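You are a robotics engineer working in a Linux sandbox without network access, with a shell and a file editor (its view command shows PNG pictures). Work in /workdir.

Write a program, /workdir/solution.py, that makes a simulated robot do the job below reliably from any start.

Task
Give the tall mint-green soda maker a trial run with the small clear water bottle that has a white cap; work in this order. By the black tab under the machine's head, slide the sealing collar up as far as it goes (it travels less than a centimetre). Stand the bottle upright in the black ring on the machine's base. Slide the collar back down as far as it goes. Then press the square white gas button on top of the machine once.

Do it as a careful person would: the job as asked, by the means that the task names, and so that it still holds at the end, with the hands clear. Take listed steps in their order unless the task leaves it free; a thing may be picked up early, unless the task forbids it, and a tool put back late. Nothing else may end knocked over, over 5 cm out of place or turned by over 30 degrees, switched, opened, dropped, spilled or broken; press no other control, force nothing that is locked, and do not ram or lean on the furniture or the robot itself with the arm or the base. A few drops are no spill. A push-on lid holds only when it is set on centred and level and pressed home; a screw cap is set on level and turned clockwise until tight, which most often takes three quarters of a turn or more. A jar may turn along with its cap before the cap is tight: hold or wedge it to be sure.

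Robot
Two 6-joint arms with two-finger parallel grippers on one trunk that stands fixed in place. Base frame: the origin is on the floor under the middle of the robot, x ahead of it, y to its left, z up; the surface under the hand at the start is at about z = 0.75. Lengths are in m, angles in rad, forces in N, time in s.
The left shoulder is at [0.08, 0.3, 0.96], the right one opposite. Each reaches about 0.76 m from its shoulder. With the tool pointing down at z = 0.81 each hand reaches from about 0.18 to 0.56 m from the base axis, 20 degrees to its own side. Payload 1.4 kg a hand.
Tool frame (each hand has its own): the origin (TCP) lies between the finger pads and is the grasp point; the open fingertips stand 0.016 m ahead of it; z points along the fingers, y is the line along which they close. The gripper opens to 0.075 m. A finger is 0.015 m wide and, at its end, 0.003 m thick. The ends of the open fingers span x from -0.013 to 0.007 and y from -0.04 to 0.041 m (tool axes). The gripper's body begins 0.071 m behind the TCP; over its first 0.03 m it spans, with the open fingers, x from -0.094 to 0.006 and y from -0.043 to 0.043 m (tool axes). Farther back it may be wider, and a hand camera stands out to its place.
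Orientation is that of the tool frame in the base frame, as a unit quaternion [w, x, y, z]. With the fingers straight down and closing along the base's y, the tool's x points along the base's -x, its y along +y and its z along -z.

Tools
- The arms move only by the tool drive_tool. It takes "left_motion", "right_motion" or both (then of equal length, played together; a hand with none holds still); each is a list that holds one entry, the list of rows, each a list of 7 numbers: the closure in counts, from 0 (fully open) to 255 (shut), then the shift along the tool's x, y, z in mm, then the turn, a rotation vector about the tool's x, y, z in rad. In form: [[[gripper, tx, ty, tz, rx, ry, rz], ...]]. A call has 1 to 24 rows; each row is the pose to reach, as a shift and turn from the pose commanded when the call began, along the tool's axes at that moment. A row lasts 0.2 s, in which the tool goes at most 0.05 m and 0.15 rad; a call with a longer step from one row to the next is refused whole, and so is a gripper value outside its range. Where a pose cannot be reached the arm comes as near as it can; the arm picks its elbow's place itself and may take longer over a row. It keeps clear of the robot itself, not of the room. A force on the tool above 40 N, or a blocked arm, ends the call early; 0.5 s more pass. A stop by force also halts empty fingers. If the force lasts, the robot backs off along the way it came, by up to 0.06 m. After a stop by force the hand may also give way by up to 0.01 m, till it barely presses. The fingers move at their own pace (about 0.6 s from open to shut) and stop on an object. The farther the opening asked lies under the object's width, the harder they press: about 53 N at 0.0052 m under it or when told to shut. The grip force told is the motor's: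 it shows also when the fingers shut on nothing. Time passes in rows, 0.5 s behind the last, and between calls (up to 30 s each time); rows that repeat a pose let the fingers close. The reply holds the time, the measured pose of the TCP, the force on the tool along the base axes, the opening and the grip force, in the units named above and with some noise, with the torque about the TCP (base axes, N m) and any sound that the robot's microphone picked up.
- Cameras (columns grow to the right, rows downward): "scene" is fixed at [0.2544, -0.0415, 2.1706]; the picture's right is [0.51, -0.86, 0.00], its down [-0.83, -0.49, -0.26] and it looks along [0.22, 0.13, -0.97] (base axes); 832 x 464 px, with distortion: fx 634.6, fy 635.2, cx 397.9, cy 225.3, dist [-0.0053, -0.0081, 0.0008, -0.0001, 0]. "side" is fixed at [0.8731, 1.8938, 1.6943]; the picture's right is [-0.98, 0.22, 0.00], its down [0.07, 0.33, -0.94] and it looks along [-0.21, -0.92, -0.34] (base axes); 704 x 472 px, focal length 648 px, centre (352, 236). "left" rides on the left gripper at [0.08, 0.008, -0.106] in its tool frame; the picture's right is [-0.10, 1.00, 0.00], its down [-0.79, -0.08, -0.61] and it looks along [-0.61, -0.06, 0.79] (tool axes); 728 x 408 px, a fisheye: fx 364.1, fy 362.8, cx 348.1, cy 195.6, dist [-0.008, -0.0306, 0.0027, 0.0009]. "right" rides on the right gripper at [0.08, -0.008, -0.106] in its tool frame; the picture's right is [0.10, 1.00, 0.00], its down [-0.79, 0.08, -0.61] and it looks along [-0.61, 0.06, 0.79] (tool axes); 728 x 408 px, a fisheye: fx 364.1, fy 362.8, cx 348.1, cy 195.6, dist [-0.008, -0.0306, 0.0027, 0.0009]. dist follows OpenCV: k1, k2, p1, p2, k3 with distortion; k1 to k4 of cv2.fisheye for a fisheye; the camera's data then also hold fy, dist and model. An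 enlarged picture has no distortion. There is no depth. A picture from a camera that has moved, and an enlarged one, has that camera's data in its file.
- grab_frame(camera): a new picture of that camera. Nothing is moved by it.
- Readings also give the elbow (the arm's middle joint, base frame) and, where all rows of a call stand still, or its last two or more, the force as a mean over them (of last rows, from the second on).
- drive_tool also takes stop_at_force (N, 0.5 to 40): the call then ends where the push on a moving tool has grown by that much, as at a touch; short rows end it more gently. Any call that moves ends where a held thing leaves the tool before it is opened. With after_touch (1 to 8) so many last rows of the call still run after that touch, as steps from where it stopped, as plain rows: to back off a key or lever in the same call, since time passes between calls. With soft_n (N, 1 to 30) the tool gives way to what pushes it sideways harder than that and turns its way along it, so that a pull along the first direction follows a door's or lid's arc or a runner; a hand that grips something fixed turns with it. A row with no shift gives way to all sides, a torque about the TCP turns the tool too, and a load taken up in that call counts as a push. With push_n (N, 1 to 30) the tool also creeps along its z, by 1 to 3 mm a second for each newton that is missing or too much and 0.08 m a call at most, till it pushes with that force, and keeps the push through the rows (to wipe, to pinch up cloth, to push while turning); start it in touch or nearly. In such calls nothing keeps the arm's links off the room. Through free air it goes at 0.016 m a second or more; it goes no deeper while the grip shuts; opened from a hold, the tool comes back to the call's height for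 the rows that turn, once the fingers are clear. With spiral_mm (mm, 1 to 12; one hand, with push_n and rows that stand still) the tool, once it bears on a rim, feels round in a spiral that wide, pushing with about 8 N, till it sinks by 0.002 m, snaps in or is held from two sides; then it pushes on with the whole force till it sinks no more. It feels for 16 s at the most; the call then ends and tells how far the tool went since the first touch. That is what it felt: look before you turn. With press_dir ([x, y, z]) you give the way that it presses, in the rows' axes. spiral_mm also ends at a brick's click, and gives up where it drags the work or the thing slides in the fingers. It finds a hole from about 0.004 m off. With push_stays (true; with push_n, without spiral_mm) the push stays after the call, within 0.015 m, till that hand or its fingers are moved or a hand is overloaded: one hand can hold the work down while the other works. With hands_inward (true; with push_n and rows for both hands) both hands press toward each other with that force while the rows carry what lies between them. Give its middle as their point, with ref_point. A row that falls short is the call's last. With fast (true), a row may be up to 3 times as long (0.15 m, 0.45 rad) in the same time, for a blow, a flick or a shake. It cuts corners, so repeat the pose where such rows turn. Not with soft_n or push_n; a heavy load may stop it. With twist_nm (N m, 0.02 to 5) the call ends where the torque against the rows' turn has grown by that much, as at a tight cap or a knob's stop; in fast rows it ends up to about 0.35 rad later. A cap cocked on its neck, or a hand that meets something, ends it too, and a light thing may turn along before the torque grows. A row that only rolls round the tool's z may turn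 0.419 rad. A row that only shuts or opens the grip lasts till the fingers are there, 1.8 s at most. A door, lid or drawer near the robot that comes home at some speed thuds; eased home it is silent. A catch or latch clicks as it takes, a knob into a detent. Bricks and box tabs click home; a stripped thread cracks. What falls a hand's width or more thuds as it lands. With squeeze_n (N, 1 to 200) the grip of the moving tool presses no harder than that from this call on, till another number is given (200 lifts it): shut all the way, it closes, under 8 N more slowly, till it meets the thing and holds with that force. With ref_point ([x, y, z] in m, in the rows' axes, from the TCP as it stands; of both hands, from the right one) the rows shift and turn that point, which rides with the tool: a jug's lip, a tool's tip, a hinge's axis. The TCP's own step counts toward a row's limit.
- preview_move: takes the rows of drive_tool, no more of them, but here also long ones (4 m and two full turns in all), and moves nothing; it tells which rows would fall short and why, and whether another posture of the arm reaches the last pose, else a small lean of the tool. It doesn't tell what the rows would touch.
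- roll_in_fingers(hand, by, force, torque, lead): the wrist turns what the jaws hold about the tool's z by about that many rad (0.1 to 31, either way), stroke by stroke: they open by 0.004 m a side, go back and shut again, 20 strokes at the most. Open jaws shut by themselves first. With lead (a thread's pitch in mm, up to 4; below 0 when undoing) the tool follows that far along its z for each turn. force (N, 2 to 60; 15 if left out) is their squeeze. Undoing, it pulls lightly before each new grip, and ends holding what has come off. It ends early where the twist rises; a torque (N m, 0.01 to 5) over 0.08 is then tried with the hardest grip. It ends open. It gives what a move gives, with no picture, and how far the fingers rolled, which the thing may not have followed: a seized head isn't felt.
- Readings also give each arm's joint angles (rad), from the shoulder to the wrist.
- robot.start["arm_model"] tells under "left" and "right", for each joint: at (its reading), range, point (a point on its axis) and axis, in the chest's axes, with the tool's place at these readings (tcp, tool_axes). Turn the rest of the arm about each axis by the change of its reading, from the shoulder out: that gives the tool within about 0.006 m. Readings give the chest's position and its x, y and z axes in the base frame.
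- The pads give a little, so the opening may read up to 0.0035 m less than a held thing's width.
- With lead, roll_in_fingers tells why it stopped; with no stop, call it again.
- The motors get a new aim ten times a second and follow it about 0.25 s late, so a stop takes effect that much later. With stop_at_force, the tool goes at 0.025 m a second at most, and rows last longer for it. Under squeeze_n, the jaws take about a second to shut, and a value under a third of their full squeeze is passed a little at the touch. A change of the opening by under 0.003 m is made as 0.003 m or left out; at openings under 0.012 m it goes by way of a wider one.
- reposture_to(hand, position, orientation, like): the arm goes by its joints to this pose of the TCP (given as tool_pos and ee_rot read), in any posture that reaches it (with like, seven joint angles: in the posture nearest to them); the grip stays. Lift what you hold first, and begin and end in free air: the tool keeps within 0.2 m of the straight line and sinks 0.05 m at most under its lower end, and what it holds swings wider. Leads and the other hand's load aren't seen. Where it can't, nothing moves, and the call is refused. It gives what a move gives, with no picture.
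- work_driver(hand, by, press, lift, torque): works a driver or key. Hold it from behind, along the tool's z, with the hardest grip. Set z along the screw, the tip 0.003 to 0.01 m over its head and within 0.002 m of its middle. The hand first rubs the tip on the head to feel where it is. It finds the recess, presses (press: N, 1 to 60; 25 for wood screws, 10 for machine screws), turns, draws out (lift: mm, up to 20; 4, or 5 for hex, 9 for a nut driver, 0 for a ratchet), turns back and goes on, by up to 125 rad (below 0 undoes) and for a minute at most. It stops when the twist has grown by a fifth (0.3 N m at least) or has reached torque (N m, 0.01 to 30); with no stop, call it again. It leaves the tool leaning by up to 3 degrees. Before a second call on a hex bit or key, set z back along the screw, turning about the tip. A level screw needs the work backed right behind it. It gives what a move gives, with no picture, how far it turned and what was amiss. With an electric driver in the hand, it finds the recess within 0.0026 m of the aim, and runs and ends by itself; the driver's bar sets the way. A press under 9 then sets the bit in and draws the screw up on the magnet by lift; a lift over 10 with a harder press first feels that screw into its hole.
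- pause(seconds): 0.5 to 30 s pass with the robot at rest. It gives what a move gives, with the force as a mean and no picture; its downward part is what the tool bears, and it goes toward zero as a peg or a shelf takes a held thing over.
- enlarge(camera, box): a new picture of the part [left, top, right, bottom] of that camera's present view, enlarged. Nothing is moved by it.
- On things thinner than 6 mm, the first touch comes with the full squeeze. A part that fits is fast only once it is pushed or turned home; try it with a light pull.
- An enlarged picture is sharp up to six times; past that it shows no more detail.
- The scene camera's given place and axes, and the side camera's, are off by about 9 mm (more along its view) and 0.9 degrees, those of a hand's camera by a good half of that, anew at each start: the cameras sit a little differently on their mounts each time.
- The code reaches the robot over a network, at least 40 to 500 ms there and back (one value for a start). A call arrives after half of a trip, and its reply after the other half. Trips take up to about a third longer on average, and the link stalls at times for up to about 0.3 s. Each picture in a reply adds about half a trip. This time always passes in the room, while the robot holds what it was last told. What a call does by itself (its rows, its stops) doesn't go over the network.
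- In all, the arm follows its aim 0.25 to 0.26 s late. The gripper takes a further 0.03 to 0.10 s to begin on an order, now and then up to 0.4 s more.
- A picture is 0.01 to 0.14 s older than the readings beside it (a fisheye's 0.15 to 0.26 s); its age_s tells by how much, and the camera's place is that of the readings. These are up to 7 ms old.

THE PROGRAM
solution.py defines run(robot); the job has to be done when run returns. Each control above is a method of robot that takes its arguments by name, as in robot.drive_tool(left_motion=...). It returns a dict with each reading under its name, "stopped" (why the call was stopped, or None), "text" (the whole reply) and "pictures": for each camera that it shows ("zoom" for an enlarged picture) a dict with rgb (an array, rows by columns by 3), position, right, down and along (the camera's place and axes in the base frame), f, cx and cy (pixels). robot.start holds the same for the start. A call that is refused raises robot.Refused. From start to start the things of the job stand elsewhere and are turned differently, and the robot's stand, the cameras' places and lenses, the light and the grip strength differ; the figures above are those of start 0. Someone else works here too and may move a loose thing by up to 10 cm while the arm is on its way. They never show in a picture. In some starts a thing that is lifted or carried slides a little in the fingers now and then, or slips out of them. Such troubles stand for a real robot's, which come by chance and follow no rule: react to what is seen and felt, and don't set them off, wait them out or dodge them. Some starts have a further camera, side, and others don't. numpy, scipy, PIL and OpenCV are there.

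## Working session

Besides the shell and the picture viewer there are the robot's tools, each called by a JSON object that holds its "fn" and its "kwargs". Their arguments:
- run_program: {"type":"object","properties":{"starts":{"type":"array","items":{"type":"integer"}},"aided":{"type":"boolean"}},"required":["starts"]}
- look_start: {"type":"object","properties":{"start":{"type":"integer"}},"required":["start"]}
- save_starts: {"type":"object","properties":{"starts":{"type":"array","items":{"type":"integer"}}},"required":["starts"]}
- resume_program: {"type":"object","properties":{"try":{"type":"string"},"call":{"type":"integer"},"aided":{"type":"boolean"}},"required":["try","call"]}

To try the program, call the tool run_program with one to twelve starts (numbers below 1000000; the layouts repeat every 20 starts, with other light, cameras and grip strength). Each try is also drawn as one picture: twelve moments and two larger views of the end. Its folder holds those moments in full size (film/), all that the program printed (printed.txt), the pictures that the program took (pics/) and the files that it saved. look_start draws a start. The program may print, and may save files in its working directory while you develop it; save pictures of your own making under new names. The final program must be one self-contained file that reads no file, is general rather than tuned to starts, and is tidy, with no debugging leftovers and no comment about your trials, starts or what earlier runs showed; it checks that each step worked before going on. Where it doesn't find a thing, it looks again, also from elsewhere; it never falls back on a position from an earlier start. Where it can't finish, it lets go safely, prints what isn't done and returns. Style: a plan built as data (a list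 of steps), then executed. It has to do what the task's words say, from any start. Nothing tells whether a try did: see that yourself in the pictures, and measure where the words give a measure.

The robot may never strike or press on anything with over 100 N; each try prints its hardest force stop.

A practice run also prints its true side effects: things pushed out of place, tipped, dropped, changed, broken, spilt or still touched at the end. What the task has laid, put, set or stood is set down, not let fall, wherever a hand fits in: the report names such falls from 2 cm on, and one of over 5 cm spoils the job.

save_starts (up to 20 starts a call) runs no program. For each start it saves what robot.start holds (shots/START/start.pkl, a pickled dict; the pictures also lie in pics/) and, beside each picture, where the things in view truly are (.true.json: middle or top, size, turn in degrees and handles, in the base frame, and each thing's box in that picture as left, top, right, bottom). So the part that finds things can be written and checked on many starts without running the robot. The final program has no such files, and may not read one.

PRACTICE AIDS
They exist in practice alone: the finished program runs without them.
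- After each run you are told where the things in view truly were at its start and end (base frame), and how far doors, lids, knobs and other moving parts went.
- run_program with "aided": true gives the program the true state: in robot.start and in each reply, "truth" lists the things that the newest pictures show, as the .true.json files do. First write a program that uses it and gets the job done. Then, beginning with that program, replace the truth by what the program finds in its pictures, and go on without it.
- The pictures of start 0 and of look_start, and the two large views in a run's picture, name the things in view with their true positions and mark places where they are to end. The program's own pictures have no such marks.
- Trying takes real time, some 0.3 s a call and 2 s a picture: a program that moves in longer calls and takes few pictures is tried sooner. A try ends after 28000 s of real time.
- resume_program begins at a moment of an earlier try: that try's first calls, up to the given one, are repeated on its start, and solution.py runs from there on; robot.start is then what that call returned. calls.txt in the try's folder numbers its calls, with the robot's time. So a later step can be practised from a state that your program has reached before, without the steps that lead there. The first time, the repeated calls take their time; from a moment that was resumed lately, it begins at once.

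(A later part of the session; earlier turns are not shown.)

```bash
cd /workdir/dev && wc -l *.py && cat c_job.py
```

```text
   496 a_vision.py
   478 a_vision_v1.py
   279 b_arm.py
   175 b_arm_old.py
   260 b_arm_v1.py
    22 btn_t.py
   482 c_job.py
   333 c_job_v1.py
    48 calib.py
    20 chk.py
    17 close2_t.py
    15 close3_t.py
    29 close_m.py
    15 close_t.py
    10 close_v.py
    12 col.py
    17 dv.py
    14 e1.py
    19 e2.py
    37 e3.py
    37 e4.py
    61 e5.py
    25 e6.py
    61 e7.py
    32 fing.py
    16 fric.py
    39 kin.py
  1257 lib.py
    51 lib0.py
    20 meas.py
   111 model0.py
    15 mont.py
    24 obs2_t.py
    26 obs3_t.py
    33 obs4_t.py
    23 obs_t.py
     8 obs_t_h.py
    19 plan_t.py
    20 reach.py
    13 ring_t.py
    17 rv.py
    11 sc.py
     5 show.py
    15 stiff.py
    32 vis0.py
   113 x_hooks.py
  4862 total


# ---------------------------------------------------------------- the job

# How far a hand may be off when it looks: turn and shift.
WIDE, FAIR, FINE = (rad(4), 0.016), (rad(1.8), 0.006), (rad(1), 0.003)

TAB_MIDDLE = np.array([-0.06, 0.0, 0.239])
GRASP_HEIGHT, GRASP_DEPTH, GRASP_PITCH, CARRY_HEIGHT = 0.095, 0.008, rad(15), 0.017
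BOTTLE_SQUEEZE, TAB_SQUEEZE, MOST_PUSH = 25, 50, 32

# The bottle goes into the ring along this heading, from a gate this far before it.
RING_HEADING, GATE = rad(50), 0.135


def backed(pose, back, rise=0.0):
    """A tool pose drawn back level, against its heading, and raised."""
    return pose_of(Z * rise - back * ahead(bearing(pose[:3, 2]))) @ pose


def grasp_pose(foot, heading, pitch):
    """A flatter hand takes the bottle higher up, which keeps its camera off the table."""
    height = GRASP_HEIGHT + 0.1 * (GRASP_PITCH - pitch)
    return facing(foot + Z * height + GRASP_DEPTH * ahead(heading), heading, pitch)


def fit_standing(view, guess):
    return (Fitter([view], bottle_outline, guess, guess[:3, 3], rad(0.3), (0.006, 0.006, 0.001))
            .refine(np.zeros(6), (6, 4, 3, 2.5)))


class Job:
    """What is known of the things, and the steps that act on them.

    machine and bottle are their poses; held is the bottle's pose in the right hand, while it is there.
    """

    def __init__(self, robot):
        self.robot, self.arms = robot, []
        self.arms += [Arm(robot, side, self.arms) for side in ("left", "right")]
        self.left, self.right = self.arms
        self.machine = self.scene_place = None
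        self.bottle = self.from_above = self.held = None
        self.grasp_height = self.collar_height = 0.0
        self.clicks_before_button = None

    @property
    def clicks(self):
        return sum(arm.clicks for arm in self.arms)

    @property
    def ring(self):
        return self.machine[:3, 3]

    # ------------------------------------------------------------ looking

    def scene_view(self):
        view = View(self.robot.grab_frame(camera="scene")["pictures"]["scene"])
        if self.scene_place is not None:
            view.place = self.scene_place
        return view

    def look_round(self, arm):
        """Views from a hand at rest, and from there turned either way."""
        for turn in rad([0, -22, 22]):
            arm.travel(moved(arm.rest, Z * turn, 0))
            yield arm.look()

    def find_machine(self):
        """Searches the view from above and, failing that, views from the hands."""
        for view in chain([self.scene_view()], self.look_round(self.right), self.look_round(self.left)):
            lean = 3 if view.fisheye else 1
            fits = [Fitter([view], machine_outline, guess, carry(guess, Z * 0.15), rad([lean, lean, 5]), 0.01).best()
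                    for guess in likely_machines(view)]
            fits = [fit for fit in fits if fit.share > (0.6 if view.fisheye else 0.44) and fit.hits > 45]
            if fits:
                pose = max(fits, key=lambda fit: fit.merit).pose
                motion = levelling(pose, view.eye, TABLE_Z + BASE_THICKNESS)
                self.machine, self.scene_place = motion @ pose, None if view.fisheye else motion @ view.place
                return
        raise Trouble("the soda maker isn't seen")

    def align(self, arm, view, spread):
        """Tells from the machine in a view where the hand truly is; False if it doesn't show."""
        outline = machine_outline
        if self.bottle is not None:
            outline = machine_beside(carry(inverse(self.machine), self.bottle[:3, 3]))
        fit = Fitter([view], outline, self.machine, arm.place, *spread).best()
        if fit.share < 0.6 and spread != WIDE:
            farther = Fitter([view], outline, self.machine, arm.place, *WIDE).best()
            fit = farther if farther.hits > 1.2 * fit.hits else fit
        if fit.share < 0.48 or fit.hits < 60:
            return False
        arm.correct(self.machine @ inverse(fit.pose), view)
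        return True

    def locate(self, arm, spread):
        view = arm.look()
        if not self.align(arm, view, spread):
            raise Trouble(f"the {arm.side} hand doesn't see the soda maker where it was")
        return view

    # ------------------------------------------------------------ pushing

    def push_till_click(self, arm, sign, clicks, holder=None):
        """Pushes up or down, harder and harder, until there are more clicks than so many."""
        arm.brace()
        for force in range(3, MOST_PUSH, 2):
            clicked = self.clicks > clicks
            if holder and force - 6 > -holder.load:
                holder.push(6 - force)
            if not (clicked and force > 20):
                arm.push(sign * force)
            if clicked:
                return
        if self.clicks == clicks:
            raise Trouble(f"it doesn't give way to {MOST_PUSH} N")

    # ------------------------------------------------------------ the collar

    def measure_collar(self, view):
        """How far the collar stands above its lowest place."""
        fits = [Fitter([view], collar_outline, self.machine @ pose_of(Z * height), view.eye, 1e-4,
                       (0.001, 0.001, 0.0015)).refine(np.zeros(6), (4, 3, 2.5))
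                for height in np.linspace(0, COLLAR_TRAVEL, 3)]
        fit = max(fits, key=lambda fit: fit.hits)
        if fit.share < 0.25:
            raise Trouble("the collar's tab isn't seen")
        self.collar_height = carry(inverse(self.machine), fit.pose[:3, 3])[2]

    def hold_base(self):
        """Sets the left fingertips in the ring, so that the machine can't tip backward."""
        left = self.left
        hold = self.machine @ sideways((-0.012, 0.02, 0.007), rad(-55), rad(33))
        far, low, over = backed(hold, 0.15, 0.125), backed(hold, 0.07, 0.04), backed(hold, 0, 0.02)
        left.travel(far)
        self.locate(left, WIDE)
        left.exits = [(0.0, low), (0.0, far)]
        left.travel(low)
        left.grip(0.0, squeeze_n=30)
        self.locate(left, FAIR)
        left.exits.insert(0, (0.0, over))
        left.settle(over, 0.004)
        left.nudge(hold, 0.008)
        left.brace()
        left.push(-5)

    def face_tab(self):
        """Brings the right hand in front of the tab; gives the pose in which to pinch it."""
        right = self.right
        standoff = self.machine @ sideways((-0.16, -0.04, 0.27), rad(6), rad(12))
        right.travel(standoff)
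        right.exits = [(FULL_GAP, standoff)]
        self.locate(right, WIDE)
        for heading in rad(np.arange(-6, 40, 3)):
            pinch = self.machine @ sideways(TAB_MIDDLE, heading, 0)
            beyond = pose_of(self.machine[:3, :3] @ (0.015, 0.02, 0.01)) @ pinch
            if right.margin(beyond) > 0.3 and right.reaches(backed(beyond, 0.07), beyond):
                right.travel(backed(pinch, 0.055))
                self.measure_collar(self.locate(right, FAIR))
                return pose_of(Z * self.collar_height) @ pinch
        raise Trouble("the tab is out of reach")

    def slide_collar(self, height):
        """Pinches the tab and slides the collar till it clicks at one end of its travel."""
        right, up = self.right, height > 0
        if up:
            self.hold_base()
        pinch, clicks = self.face_tab(), self.clicks
        if abs(self.collar_height - height) < 0.0015:
            return
        right.grip(0.034)
        right.settle(backed(pinch, 0.04), 0.004)
        right.exits.insert(0, (0.03, backed(pinch, 0.055)))
        right.settle(pinch, 0.004)
        right.grip(0.0, rest=6, squeeze_n=TAB_SQUEEZE)
        if not 0.002 < right.gap < 0.008:
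            raise Trouble("the fingers missed the tab")
        self.push_till_click(right, 1 if up else -1, clicks, self.left if up else None)
        right.ease()
        right.exits[0] = (0.03, backed(right.pose, 0.055))
        right.back_out()
        right.grip(FULL_GAP)
        self.measure_collar(self.locate(right, FAIR))
        if abs(self.collar_height - height) > 0.0025:
            raise Trouble("the collar isn't at the end of its travel")

    # ------------------------------------------------------------ taking the bottle

    def off_base(self, spots):
        """How far spots lie beside the machine's base."""
        return box_distance(carry(inverse(self.machine), spots) * (1, 1, 0), BASE)

    def standing_room(self):
        """The spots on the table and on the machine's base at which the bottle could stand."""
        spots = table_spots()
        spots[self.off_base(spots) == 0, 2] = self.ring[2]
        return spots[box_distance(carry(inverse(self.machine), spots), COLUMN) > BOTTLE_RADIUS]

    def find_bottle(self):
        """Searches the views from above and from the right hand, which first takes its bearings."""
        right, self.bottle = self.right, None
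        place = right.rest[:3, 3]
        right.travel(facing(place, bearing(carry(self.machine, 0.03 * X) - place), rad(50)))
        self.locate(right, WIDE)
        for view in self.look_round(right):
            self.align(right, view, FINE)
            views = [self.scene_view(), view]
            trials = [[fit_standing(each, guess) for each in views]
                      for source in views for guess in likely_bottles(source, self.standing_room())]
            fits = max(trials, key=lambda fits: sum(fit.share for fit in fits), default=[])
            if sum(fit.share for fit in fits) > 0.8:
                foot = max(fits, key=lambda fit: fit.share).pose[:3, 3]
                self.bottle = pose_of([*foot[:2], TABLE_Z if self.off_base(foot) else self.ring[2]])
                self.from_above = fits[0].pose
                return
        raise Trouble("no standing bottle is seen")

    def bottle_moved(self):
        """Whether the view from above shows the bottle elsewhere than it did."""
        view, spots, was = self.scene_view(), self.standing_room(), self.from_above[:3, 3]
        guesses = likely_bottles(view, spots[np.linalg.norm(spots - was, axis=1) < 0.14])
        fit = max((fit_standing(view, guess) for guess in [self.from_above] + guesses), key=lambda fit: fit.share)
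        return fit.share > 0.48 and np.linalg.norm(fit.pose[:3, 3] - was) > 0.012

    def clearance(self, tool):
        """How far the open hand stays from the machine in a pose."""
        edge = np.concatenate([np.linspace(a, b, 8) for a, b in zip(HAND, HAND[1:])])
        points = carry(inverse(self.machine) @ tool, np.concatenate([edge * (1, y, 1) for y in (1, -1)]))
        return min(box_distance(points, box).min() for box in (BASE, COLUMN, HEAD, np.add(TAB, Z * COLLAR_TRAVEL)))

    def ring_poses(self):
        """For each pitch that serves, the right hand's pose at the ring, turned away from the tab."""
        for pitch in rad([15, 11, 7]):
            for heading in rad([60, 56, 52, 48, 44]):
                place = self.machine @ grasp_pose(np.zeros(3), heading, pitch)
                if self.right.margin(backed(place, -0.015, CARRY_HEIGHT), backed(place, GATE, CARRY_HEIGHT)) > 0.25:
                    yield pitch, place
                    break

    def plan_grasp(self):
        """The heading and pitch in which the right hand takes the bottle most easily, and its pose at the ring."""
        foot = self.bottle[:3, 3]
        radial = bearing(foot - self.right.joints.points[0])
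        choices = []
        for turn, (pitch, place) in product(rad(np.arange(-24, 61, 12)), self.ring_poses()):
            grasp = grasp_pose(foot, radial + turn, pitch)
            poses = backed(grasp, 0.11, 0.03), backed(grasp, 0.07), backed(grasp, -0.005, 0.02)
            room, clearance = self.right.margin(*poses), min(map(self.clearance, poses))
            if room > 0 and clearance > 0.003:
                clearance = min(clearance, 0.03) + min(self.clearance(backed(place, 0, CARRY_HEIGHT)), 0.01)
                ease = min(room, 0.25) + 14 * clearance - 0.1 * abs(turn) - 0.8 * abs(pitch - GRASP_PITCH)
                choices.append((ease, poses, (radial + turn, pitch, place)))
        for _, poses, plan in sorted(choices, key=lambda choice: -choice[0])[:8]:
            if self.right.reaches(*poses):
                return plan
        raise Trouble("the bottle is out of reach")

    def sight_bottle(self, lean):
        """Looks from close by and notes where the bottle stands; it shows the hand what is upright."""
        if self.bottle_moved():
            raise Trouble("the bottle has been moved")
        view = self.right.look()
        fit = Fitter([view], bottle_outline, self.bottle, view.eye, lean, (0.008, 0.008, 0.004)).best()
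        if fit.share < 0.38:
            raise Trouble("the bottle isn't where it was")
        motion = levelling(fit.pose, view.eye, self.bottle[2, 3])
        self.right.correct(motion, view)
        self.bottle = pose_of((motion @ fit.pose)[:3, 3])

    def take_bottle(self, heading, pitch):
        """Grips the bottle from the side."""
        right = self.right

        def grasp(back=0.0, rise=0.0):
            return backed(grasp_pose(self.bottle[:3, 3], heading, pitch), back, rise)

        right.travel(grasp(0.11, 0.03))
        right.exits = [(FULL_GAP, grasp(0.11, 0.03))]
        self.sight_bottle(rad(1.8))
        right.settle(grasp(0.07), 0.003)
        right.exits.insert(0, (FULL_GAP, grasp(0.07)))
        self.sight_bottle(rad(1))
        right.settle(grasp(0.042), 0.003)
        right.settle(grasp(), 0.003)
        right.grip(0.0, rest=6, squeeze_n=BOTTLE_SQUEEZE)
        if not self.grips_bottle():
            raise Trouble("the fingers missed the bottle")
        self.held = inverse(right.pose) @ self.bottle
        self.grasp_height = inverse(self.held)[2, 3]

    def grips_bottle(self):
        return abs(self.right.gap - 2 * BOTTLE_RADIUS + 0.004) < 0.007

    # ------------------------------------------------------------ carrying the bottle

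    def holding(self, near, foot):
        """The tool pose, near another, in which the held bottle is upright with its foot at a place."""
        bottle = near @ self.held
        upright = levelling(bottle, bottle[:3, 3], foot[2])
        return pose_of([*(foot - bottle[:3, 3])[:2], 0]) @ upright @ near

    def held_foot(self, height):
        """The place at some height over the machine's base, straight above or below the held bottle."""
        return np.array([*(self.right.pose @ self.held)[:2, 3], self.ring[2] + height])

    def before_ring(self, distance, height):
        return carry(self.machine, Z * height - distance * ahead(RING_HEADING))

    def lift(self):
        """Takes up the bottle's weight and raises it just over the height of the ring."""
        right, foot = self.right, self.held_foot(CARRY_HEIGHT)
        right.brace()
        right.push(BOTTLE_WEIGHT)
        right.settle(self.holding(right.pose, foot), 0.004)

    def lower(self, near, foot):
        """Sets the held bottle down at a place, till its weight is off the hand."""
        right = self.right
        right.settle(self.holding(near, foot + Z * 0.006), 0.003)
        right.nudge(self.holding(near, foot - Z * 0.004), 0.004)
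        right.brace()
        right.push(-1)

    def turn_watch(self, foot):
        """Sets the left hand so that it sees a place near the ring between its fingers."""
        station = carry(self.machine, Z * 0.15 - 0.27 * ahead(rad(-62)))
        heading = bearing(foot - station) + rad(2)
        self.left.travel(facing(station + 0.105 * ahead(heading), heading, rad(50)))
        self.locate(self.left, WIDE)

    def watch_bottle(self):
        """Notes the bottle's pose as the left hand sees it; in the right hand it can swing only one way."""
        if self.held is not None:
            self.bottle = self.right.pose @ self.held
        view = self.locate(self.left, FINE)
        leans = rad([1.5, 1.5, 0.01] if self.held is None else [0.2, 2, 0.01])
        fit = Fitter([view], bottle_outline, self.bottle, carry(self.bottle, Z * GRASP_HEIGHT), leans,
                     0.009, bearing(self.right.pose[:3, 2])).best()
        if fit.share < 0.38:
            raise Trouble("the bottle isn't seen at the machine")
        self.bottle = fit.pose
        if self.held is not None:
            self.held = inverse(self.right.pose) @ self.bottle
            if inverse(self.held)[2, 3] > self.grasp_height + 0.016:
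                raise Trouble("the bottle has slid down in the fingers")

    def bring_to(self, near, foot, tolerance):
        """Moves the held bottle until the left hand sees it upright with its foot at a place."""
        for _ in range(5):
            self.right.settle(self.holding(near, foot), 0.003, 0.01)
            self.watch_bottle()
            miss = self.bottle[:3, 3] - foot
            if np.hypot(*miss[:2]) < tolerance and abs(miss[2]) < 0.006 and lean_of(self.bottle) < rad(3):
                return
        raise Trouble("the bottle doesn't stay straight in the fingers")

    def off_centre(self):
        return np.hypot(*(self.bottle[:3, 3] - self.ring)[:2])

    def stands_in_ring(self):
        self.watch_bottle()
        return self.off_centre() < 0.007 and lean_of(self.bottle) < rad(2.5)

    def let_go(self):
        """Opens the right hand and draws it back from the bottle."""
        pose, self.held = self.right.pose, None
        self.right.exits = [(FULL_GAP, backed(pose, 0.07)), (FULL_GAP, backed(pose, 0.12, 0.03))]
        self.right.leave()

    def stand_bottle(self):
        """Carries the bottle low over the table and into the ring, while the left hand watches."""
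        self.find_bottle()
        near = self.off_centre() < GATE / 2
        self.turn_watch(self.before_ring(0 if near else GATE, 0))
        if near and self.stands_in_ring():
            return
        heading, pitch, place = self.plan_grasp()
        self.take_bottle(heading, pitch)
        self.lift()
        if not near:
            self.right.travel(self.holding(place, self.before_ring(GATE, CARRY_HEIGHT)), step=0.01)
            self.bring_to(place, self.before_ring(GATE, CARRY_HEIGHT), 0.015)
            self.turn_watch(self.ring)
        for again in range(3):
            if again:
                self.lift()
            self.bring_to(place, self.before_ring(0, CARRY_HEIGHT), 0.004)
            self.lower(place, self.ring)
            self.watch_bottle()
            if self.off_centre() < 0.005 and self.bottle[2, 3] < self.ring[2] + 0.004:
                break
        self.let_go()
        if not self.stands_in_ring():
            raise Trouble("the bottle doesn't stand in the middle of the ring")

    def put_bottle_aside(self):
        """Stands the held bottle on the table, clear of the machine's base."""
        self.lift()
        pose, foot = self.right.pose, self.held_foot(CARRY_HEIGHT)
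        if self.off_base(foot) < BOTTLE_RADIUS + 0.01:
            foot = self.before_ring(GATE, CARRY_HEIGHT)
            self.right.travel(self.holding(pose, foot), step=0.01)
        self.lower(pose, np.array([*foot[:2], TABLE_Z]))

    # ------------------------------------------------------------ the button

    def press_button(self):
        """Presses the button with the tips of the shut left fingers, unless it has clicked already."""
        if self.clicks_before_button is None:
            self.clicks_before_button = self.clicks
        if self.clicks > self.clicks_before_button:
            return
        left, heading = self.left, rad(-30)
        top = np.array([0.008, 0.0, BUTTON[1][2]]) - 0.016 * ahead(heading)
        touch = self.machine @ sideways(top + Z * 0.011, heading, rad(23))
        left.travel(backed(touch, 0.16, 0.02), backed(touch, 0.1, 0.04))
        left.exits = [(0.0, backed(touch, 0.16, 0.03))]
        self.locate(left, WIDE)
        left.grip(0.0, squeeze_n=30)
        left.nudge(backed(touch, 0.03, 0.03), 0.02)
        self.locate(left, FAIR)
        left.exits.insert(0, (0.0, backed(touch, 0.01, 0.03)))
        left.settle(backed(touch, 0, 0.02), 0.004)
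        left.nudge(touch, 0.006)
        self.push_till_click(left, -1, self.clicks_before_button)

    # ------------------------------------------------------------ between steps

    def attempt(self, action, *arguments):
        """Whether an action goes through; if not, tells why."""
        try:
            action(*arguments)
        except (Trouble, self.robot.Refused) as trouble:
            print(f"Trouble: {trouble}.")
            return False
        return True

    def withdraw(self):
        """Sets down what is held and brings both hands to rest; False if one doesn't get there."""
        if self.held is not None:
            if self.grips_bottle():
                self.attempt(self.put_bottle_aside)
            self.attempt(self.let_go)
        return any(all([self.attempt(self.right.leave), self.attempt(self.left.leave)]) for _ in range(4))

    def survey(self):
        """Starts afresh from what the cameras show now."""
        for arm in self.arms:
            arm.forget()
        self.find_machine()


Step = namedtuple("Step", "name action arguments tries")

PLAN = [
    Step("find the soda maker", Job.find_machine, (), 2),
    Step("slide the collar up", Job.slide_collar, (COLLAR_TRAVEL,), 4),
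    Step("stand the bottle in the ring", Job.stand_bottle, (), 8),
    Step("slide the collar down", Job.slide_collar, (0.0,), 4),
    Step("press the gas button", Job.press_button, (), 3),
]


def perform(job, step):
    """Tries a step until it is done; the hands come to rest after each try."""
    for again in range(step.tries):
        done = (not again or job.attempt(job.survey)) and job.attempt(step.action, job, *step.arguments)
        if not job.withdraw():
            print("The hands don't get back to rest.")
        if done:
            return True
    return False


def run(robot):
    job = Job(robot)
    for number, step in enumerate(PLAN):
        if not perform(job, step):
            print("Not done:", "; ".join(step.name for step in PLAN[number:]))
            return
        print("Done:", step.name)
```

```bash
cd /workdir/dev && cat b_arm.py x_hooks.py build.sh tr.sh tb.sh
```

```text
# ---------------------------------------------------------------- arms

class Trouble(Exception):
    """A step did not go as it should."""


class Joints:
    """An arm's chain of soft joints, from the robot's model of it."""

    STIFFNESS = np.array([80.0, 80.0, 80.0, 10.0, 10.0, 10.0])
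    STRAIGHT_ELBOW = 0.26

    def __init__(self, start, side):
        model, chest = start["arm_model"][side], pose_of(start["chest position"])
        chest[:3, :3] = np.transpose(start["chest axes"])
        used = np.ptp(model["range"], axis=1) > 0
        self.home, self.limits = np.array(model["at"])[used], np.array(model["range"])[used]
        self.limits[2, 0] = self.STRAIGHT_ELBOW
        self.points = carry(chest, model["point"])[used]
        self.axes = unit(np.array(model["axis"])[used]) @ chest[:3, :3].T
        tool = pose_of(model["tcp"])
        tool[:3, :3] = Rotation.from_matrix(np.transpose(model["tool_axes"])).as_matrix()
        self.tool = chest @ tool

    def forward(self, angles):
        """The tool's pose at some angles, and its shift and turn for a turn of each joint."""
        motion, points, axes = np.eye(4), [], []
        for point, axis, turn in zip(self.points, self.axes, angles - self.home):
            points.append(carry(motion, point))
            axes.append(motion[:3, :3] @ axis)
            motion = motion @ about(point, axis * turn)
        pose = motion @ self.tool
        return pose, np.hstack([np.cross(axes, pose[:3, 3] - points), axes]).T

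    def solve(self, target):
        """The angles that bring the tool nearest to a pose, and by how much it misses."""
        angles, weights = self.home, np.repeat([1.0, 0.2], 3)
        for _ in range(30):
            pose, slope = self.forward(angles)
            miss = np.r_[target[:3, 3] - pose[:3, 3], turn_of(target @ inverse(pose))] * weights
            if np.linalg.norm(miss) < 2e-5:
                return angles, 0.0
            slope = slope * weights[:, None]
            step = np.linalg.solve(slope.T @ slope + 1e-5 * np.eye(6), slope.T @ miss)
            angles = np.clip(angles + step * min(1, 0.5 / np.abs(step).max()), *self.limits.T)
        return angles, np.linalg.norm(miss)

    def angles(self, target):
        return self.solve(target)[0]

    def margin(self, target):
        """How far the joints stay from their limits at a pose; below 0 if it is out of reach."""
        angles, miss = self.solve(target)
        return -miss or np.minimum(angles - self.limits[:, 0], self.limits[:, 1] - angles).min()

    def bend(self, angles, load):
        """How far each joint gives when the tool pushes up with so many newtons."""
        return load * self.forward(angles)[1][2] / self.STIFFNESS

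    def turned(self, pose, turns, load=0.0):
        """A pose with its joints turned on by some angles, and by what a load bends them."""
        angles = self.angles(pose)
        return self.forward(angles + turns + self.bend(angles, load))[0] @ inverse(self.forward(angles)[0]) @ pose


class Arm:
    """One arm.

    error holds what the pictures tell of its readings: six joint offsets and a shift.
    load is the upward force that the tool is to exert.
    exits lists the (gap, pose) pairs by which the hand can leave the place where it is, on its way to rest.
    """

    ERROR_SPREAD = np.array([0.01, 0.012, 0.012, 0.04, 0.04, 0.07, 0.012, 0.012, 0.004])
    ERROR_DRIFT = np.array([0.003, 0.005, 0.005, 0.012, 0.008, 0.012, 0.002, 0.002, 0.002])

    def __init__(self, robot, side, team):
        self.robot, self.side, self.team = robot, side, team
        self.joints = Joints(robot.start, side)
        outward = 1 if side == "left" else -1
        self.rest = facing((0.33, 0.3 * outward, 1.04), -rad(28) * outward, rad(58))
        self.read(robot.start)
        self.aim = self.braced = self.reading
        self.forget()
        self.friction = np.zeros(6)
        self.closure, self.load, self.clicks, self.exits = 0, 0.0, 0, []
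        self.mount = self.given_mount = inverse(self.reading) @ View(robot.start["pictures"][side]).place
        self.mount_known = self.find_fingers(robot.start["pictures"][side])

    @property
    def pose(self):
        """The tool's true pose."""
        return pose_of(self.error[6:]) @ self.joints.turned(self.reading, self.error[:6])

    @property
    def place(self):
        return self.pose[:3, 3]

    def as_read(self, target):
        return self.joints.turned(pose_of(-self.error[6:]) @ target, -self.error[:6])

    def forget(self):
        """Drops what the pictures have told of the readings."""
        self.error, self.doubt = np.zeros(9), np.diag(self.ERROR_SPREAD ** 2)

    def call(self, control, **arguments):
        """Calls one of the robot's controls, and counts the clicks that are heard."""
        reply = getattr(self.robot, control)(**arguments)
        self.clicks += any(line.startswith("heard") and "click" in line for line in reply["text"].splitlines())
        return reply

    def read(self, reply):
        w, x, y, z = reply[self.side + "_ee_rot"]
        self.reading = pose_of(reply[self.side + "_tool_pos"], Rotation.from_quat([x, y, z, w]).as_rotvec())
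        self.gap = reply[self.side + "_finger_gap"]

    def find_fingers(self, picture):
        """Tells from the open fingers in a picture how the camera sits on the hand."""
        view = View(picture)
        view.place = self.given_mount
        fit = Fitter([view], fingers_outline, np.eye(4), view.eye, rad(0.4), 0.004).best()
        if fit.share > 0.55:
            self.mount = inverse(fit.pose) @ self.given_mount
        return fit.share > 0.55

    def look(self):
        """A new picture from the hand's camera, with the hand itself blocked out."""
        picture = self.call("grab_frame", camera=self.side)["pictures"][self.side]
        if not self.mount_known and self.gap > FULL_GAP - 0.001:
            self.mount_known = self.find_fingers(picture)
        view = View(picture)
        self.reading = view.place @ inverse(self.given_mount)
        pose = self.pose
        view.place = pose @ self.mount
        for side in (1, -1):
            face, back = finger_corners(side, self.gap)
            root = [(x, side * (self.gap / 2 + y), -0.07) for x in (0.006, -0.09) for y in (0, 0.025)]
            view.block(carry(pose, face + back + root))
        view.block(carry(pose, [(x, y, -0.066) for x in (0.004, -0.094) for y in (-0.05, 0.05)]))
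        return view

    def correct(self, motion, view):
        """Takes in that the hand, and the view from it, truly lie so much off."""
        truly, doubt = motion @ self.pose, self.doubt + np.diag(self.ERROR_DRIFT ** 2)
        slope = np.hstack([self.joints.forward(self.joints.angles(self.reading))[1], np.eye(6, 3)])
        gain = doubt @ slope.T @ inverse(slope @ doubt @ slope.T + 1e-8 * np.eye(6))
        for _ in range(3):
            turn, shift = way(self.pose, truly)
            self.error = self.error + gain @ np.r_[shift, turn]
        self.doubt = doubt - gain @ slope @ doubt
        view.place = motion @ view.place

    def rows(self, commands):
        steps = [inverse(self.aim) @ command for command in commands]
        rows = [[self.closure, *(1000 * step[:3, 3]).tolist(), *turn_of(step).tolist()] for step in steps]
        return {self.side + "_motion": [rows]}

    def follows(self, commands):
        return "would fall short" not in self.call("preview_move", **self.rows(commands))["text"]

    def reaches(self, *targets):
        """Whether the arm could pass through true poses, clear of the rest of the robot."""
        return self.follows([self.as_read(target) for target in targets])

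    def margin(self, *targets):
        return min(self.joints.margin(self.as_read(target)) for target in targets)

    def play(self, commands, **options):
        """Sends one row for each command, if the arm can follow them all."""
        for first in range(0, len(commands), 24):
            part = commands[first:first + 24]
            if not self.follows(part):
                raise Trouble(f"the {self.side} arm can't reach there")
            reply = self.call("drive_tool", **self.rows(part), **options)
            self.aim = part[-1]
            for arm in self.team:
                arm.read(reply)
            if reply["stopped"] or "out of reach" in reply["text"]:
                for arm in self.team:
                    arm.stay()
                raise Trouble(f"the {self.side} arm was stopped on its way ({reply['stopped']})")

    def stay(self):
        """Sets the command, which a stop has changed, to the pose that the tool has now."""
        self.aim, self.load = self.reading, 0.0
        x, y, z, w = Rotation.from_matrix(self.aim[:3, :3]).as_quat().tolist()
        try:
            self.read(self.call("reposture_to", hand=self.side, position=self.aim[:3, 3].tolist(),
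                                orientation=[w, x, y, z]))
        except self.robot.Refused:
            print(f"The {self.side} arm goes on from where it stopped.")

    def steer(self, aims, step=0.03, rest=1, **options):
        """Commands a way through the aims, at so many metres a row, and rests at its end."""
        commands = [self.aim]
        for aim in aims:
            start = commands[-1]
            turn, shift = way(start, aim)
            rows = int(max(np.linalg.norm(shift) / step, np.linalg.norm(turn) / min(4 * step, 0.12))) + 1
            commands += [moved(start, turn * k, shift * k) for k in np.arange(1, rows + 1) / rows]
        self.play(commands[1:] + commands[-1:] * rest, **options)

    def travel(self, *targets, step=0.03):
        """Moves through true poses, to within the joints' friction."""
        before = self.joints.angles(self.reading)
        self.steer([self.joints.turned(self.as_read(target), 0, self.load) for target in targets], step)
        self.note_friction(before)

    def drag(self):
        """How far each joint trails its command, beyond what the load bends it."""
        angles = self.joints.angles(self.reading)
        return self.joints.angles(self.aim) - angles - self.joints.bend(angles, self.load)

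    def note_friction(self, before):
        drag = np.minimum(np.abs(self.drag()), 0.05)
        turned = np.abs(self.joints.angles(self.reading) - before) > 0.003
        self.friction = np.maximum(np.where(turned, (self.friction + drag) / 2, self.friction), drag)

    def nudge(self, target, step=0.012):
        """Moves to a true pose nearby, leading each joint by its friction."""
        goal, before = self.as_read(target), self.joints.angles(self.reading)
        lack, drag = self.joints.angles(goal) - before, self.drag()
        ways = np.sign(lack)
        drag = np.where(np.abs(lack) < 0.0015, drag, ways * np.maximum(ways * drag, 0.7 * self.friction))
        self.steer([self.joints.turned(goal, np.clip(drag, -0.1, 0.1), self.load)], step)
        self.note_friction(before)

    def settle(self, target, tolerance=0.002, step=0.012):
        """Nudges until the tool is at a true pose."""
        for _ in range(6):
            turn, shift = way(self.pose, target)
            if np.linalg.norm(shift) < tolerance and np.linalg.norm(turn) < 6 * tolerance:
                return
            self.nudge(target, step)
        if np.linalg.norm(way(self.pose, target)[1]) > tolerance + 0.006:
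            raise Trouble(f"the {self.side} hand doesn't get to its place")

    def grip(self, gap, rest=3, **options):
        closure = int(round(255 * (1 - gap / FULL_GAP)))
        if closure != self.closure:
            self.closure = closure
            self.steer([], rest=rest, **options)

    def brace(self):
        """Takes the present pose as the one from which the tool pushes."""
        self.braced = self.reading

    def push(self, load):
        """Leads the soft joints so that the braced tool pushes up (or down) with so many newtons."""
        loads = np.linspace(self.load, load, int(abs(load - self.load) / 1.6) + 2)[1:]
        self.steer([self.joints.turned(self.braced, 0, each) for each in loads], rest=2)
        self.load = load

    def ease(self):
        """Takes off the push, where the tool has got to."""
        if self.load:
            self.brace()
            self.push(0.0)

    def back_out(self):
        """Lets go and takes the next exit."""
        gap, pose = self.exits.pop(0)
        self.ease()
        self.grip(gap)
        if np.linalg.norm(pose[:3, 3] - self.place) < 0.1:
            self.nudge(pose)
        else:
            self.travel(pose)

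    def leave(self):
        """Follows the exits and comes to rest, with the fingers open."""
        while self.exits:
            self.back_out()
        self.ease()
        if np.linalg.norm(self.rest[:3, 3] - self.place) > 0.03:
            self.travel(self.rest)
        self.grip(FULL_GAP)


# ================================================================ development hooks
import pickle as _pk, sys as _sys, time as _time
np.set_printoptions(precision=4, suppress=True, linewidth=220)
LOG, LINES, TRUTH, STATE = [], [], {}, dict(t=0)
def _say(*a): LINES.append(' '.join(str(x) for x in a))
def _caller():
    f, names = _sys._getframe(2), []
    while f:
        if (f.f_code.co_name in vars(Job) and f.f_code.co_name != 'attempt') or f.f_code.co_name in ('nudge', 'travel', 'push', 'grip', 'leave', 'settle'): names.append(f.f_code.co_name)
        f = f.f_back
    return '/'.join(names[:3][::-1])
def _truth():
    out = ''
    T = TRUTH
    if 'soda maker sealing collar' in T: out += ' col=%.1f' % (1000 * T['soda maker sealing collar']['now'])
    if 'soda maker gas button' in T and T['soda maker gas button']['now'] > 1e-4: out += ' btn=%.1f' % (1000 * T['soda maker gas button']['now'])
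    if 'soda maker stand' in T:
        c = np.array(T['soda maker stand']['top']); out += ' M=%s' % c if np.abs(c - STATE.setdefault('M0', c)).max() > 0.0015 else ''
        if 'spring water bottle' in T: b = T['spring water bottle']; out += ' B=%s/%s' % (((np.array(b['centre']) - c - Z * .1) * 1000).round(), b['tilt'])
    return out
class _Robot:
    def __init__(self, robot): self._r = robot; self.start = robot.start; self.Refused = robot.Refused; self._note(robot.start)
    def _note(self, r):
        if r.get('truth'): TRUTH.update({t['name']: t for t in r['truth']})
        if 'time_s' in r: STATE['t'] = r['time_s']
        if 'left_tool_pos' in r: STATE['reply'] = {k: v for k, v in r.items() if k != 'pictures'}
    def __getattr__(self, name):
        def call(**kw):
            r = getattr(self._r, name)(**kw); self._note(r); STATE['calls'] = STATE.get('calls', 0) + 1
            if name == 'preview_move' and 'would fall short' in r['text']: _say('   preview:', r['text'][:260].replace('\n', ' | '))
            if name not in ('preview_move', 'grab_frame', 'enlarge'):
                extra = [l for l in r['text'].split('\n') if not l.startswith(('left_', 'right_', 'chest', 'time_s', 'left joints', 'right joints', 'stops so far'))]
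                if extra: _say('   !!', name, extra)
            return r
        return call
def _rel(p):
    M = STATE['job'].machine
    return (carry(inverse(M), p) * 1000).round(1) if M is not None else p
def _wrap_move(name):
    plain = getattr(Arm, name)
    def f(self, *a, **k):
        calls = STATE.get('calls', 0)
        try: return plain(self, *a, **k)
        finally:
          if STATE.get('calls', 0) > calls:
            r = STATE['reply']; miss = ''
            if name in ('nudge', 'travel'):
                t, s = way(a[-1] if name == 'travel' else a[0], self.pose); miss = 'miss %s %.1f' % ((s * 1000).round(1), np.degrees(np.linalg.norm(t)))
                miss += ' drag %s' % (self.drag() * 1000).round().astype(int)
            elif name == 'push': miss = 'load %.1f rise %.1f' % (a[0], 1000 * (self.reading[2, 3] - self.braced[2, 3]))
            _say('#%d' % STATE.get('calls', 0), '%.0f' % STATE['t'], self.side[0], _caller(), name, _rel(self.place), miss, 'F', np.array(r[self.side + '_contact_force']).round(), 'gap', self.gap, _truth())
    setattr(Arm, name, f)
for _n in ('nudge', 'travel', 'push', 'grip'): _wrap_move(_n)
def _keep(view, tag):
    view.log = dict(tag=tag, rgb=view.rgb, place=view.place.copy(), place0=view.place.copy(), focal=view.focal, centre=view.centre, fisheye=view.fisheye, dist=view.dist, clear=view.clear, items=[], truth=dict(TRUTH), machine=STATE['job'].machine, fits=[])
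    LOG.append(view.log); return view
_look = Arm.look
def _look2(self):
    v = _keep(_look(self), self.side[0] + ' ' + _caller()); v.log['tool'] = self.pose; v.log['gap'] = self.gap; v.log['hands'] = [a.pose for a in self.team]; v.log['reading'] = self.reading.copy(); return v
Arm.look = _look2
_scene = Job.scene_view
def _scene2(self):
    v = _keep(_scene(self), 'scene'); v.log['hands'] = [a.pose for a in self.arms]; return v
Job.scene_view = _scene2
_correct = Arm.correct
def _correct2(self, motion, view):
    before = self.place
    _correct(self, motion, view); view.log['place'] = view.place.copy(); view.log['tool'] = self.pose
    view.log['items'] = [(o, motion @ p) for o, p in view.log['items']]
    _say('      correct', ((self.place - before) * 1000).round(1), np.degrees(turn_of(motion)).round(1), '-> err', np.degrees(self.error[:6]).round(1), (self.error[6:] * 1000).round(1))
Arm.correct = _correct2
_best = Fitter.best
def _best2(self):
    f = _best(self); v = self.views[0]
    if hasattr(v, 'log'):
        name = self.outline.__name__ if self.outline.__name__ != 'outline' else 'machine_outline'
        v.log['items'] = [i for i in v.log['items'] if i[0] != name] + [(name, f.pose)]
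        v.log['fits'].append(dict(outline=name, guess=self.guess, pivot=self.pivot, spread=self.spread, place=v.place.copy(), pose=f.pose, share=f.share))
        more = ''
        if self.outline is bottle_outline: more = 'mid %s foot %s lean %.1f %s' % (_rel(carry(f.pose, Z * .1) - Z * .1), _rel(f.pose[:3, 3]), np.degrees(lean_of(f.pose)), _truth())
        _say('    view', len(LOG) - 1, v.log['tag'], name[:-8], 'share %.2f hits %.0f' % (f.share, f.hits), more)
    return f
Fitter.best = _best2
_mc = Job.measure_collar
def _mc2(self, view):
    _mc(self, view); view.log['items'].append(('collar_outline', self.machine @ pose_of(Z * self.collar_height))); _say('      collar %.1f' % (1000 * self.collar_height), _truth())
Job.measure_collar = _mc2
_fb = Job.find_bottle
def _fb2(self):
    del _FITS[:]
    try: _fb(self); _say('      found bottle', _rel(self.bottle[:3, 3]), _truth())
    finally: _say('      candidates', [(round(float(a.share), 2), round(float(b.share), 2)) for a, b in zip(_FITS[::2], _FITS[1::2])])
Job.find_bottle = _fb2
_fs, _FITS = fit_standing, []
def fit_standing(view, guess):
    f = _fs(view, guess); _FITS.append(f); return f
_bm = Job.bottle_moved
def _bm2(self):
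    del _FITS[:]; r = _bm(self)
    _say('    above', len(LOG) - 1, r, [(round(float(f.share), 2), round(1000 * float(np.linalg.norm(f.pose[:3, 3] - self.from_above[:3, 3])))) for f in _FITS]); return r
Job.bottle_moved = _bm2
_init = Job.__init__
def _init2(self, robot): STATE['job'] = self; _init(self, robot)
Job.__init__ = _init2
_print = print
def print(*a, **k): _say('>>>', *a); _print('%.0f' % STATE['t'], *a, **k)
_run = run
def run(robot):
    try: _run(_Robot(robot))
    finally:
        _pk.dump(LOG, open('log.pkl', 'wb')); open('trace.txt', 'w').write('\n'.join(LINES) + '\n')
#!/bin/bash
# build.sh [final]
cd /workdir/dev
cat a_vision.py b_arm.py c_job.py > lib.py
if [ "$1" = final ]; then cp lib.py ../solution.py; else cat lib.py x_hooks.py $1 > ../solution.py; fi
python3 -m py_compile ../solution.py && rm -rf ../__pycache__ && echo built
#!/bin/bash
# tr.sh RUN [from-pattern] [to-pattern]
f=$(ls -d /workdir/runs/$1* | head -1)/trace.txt
sed -n "/${2:-.}/,/${3:-ZZZZ}/p" $f | sed 's/  */ /g; s/\[ /[/g; s/ \]/]/g; s/\. / /g; s/\.\]/]/g; s/stand_bottle\///; s/slide_collar\///; s/ col=0.0 / /; s/ gap 0.07[45][0-9]*//; s/\/settle//' | cut -c1-230
#!/bin/bash
# tb.sh RUN from to : very compact trace
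./tr.sh "$@" | grep -v 'machine share 0.[6-9]' | grep -v '^ correct' | sed 's/ drag \[[^]]*\]//; s/ F \[[^]]*\]//; s/watch_bottle\///; s/take_bottle\///; s/bring_to\///; s/ mid \[[^]]*\]//' | cut -c1-170
```

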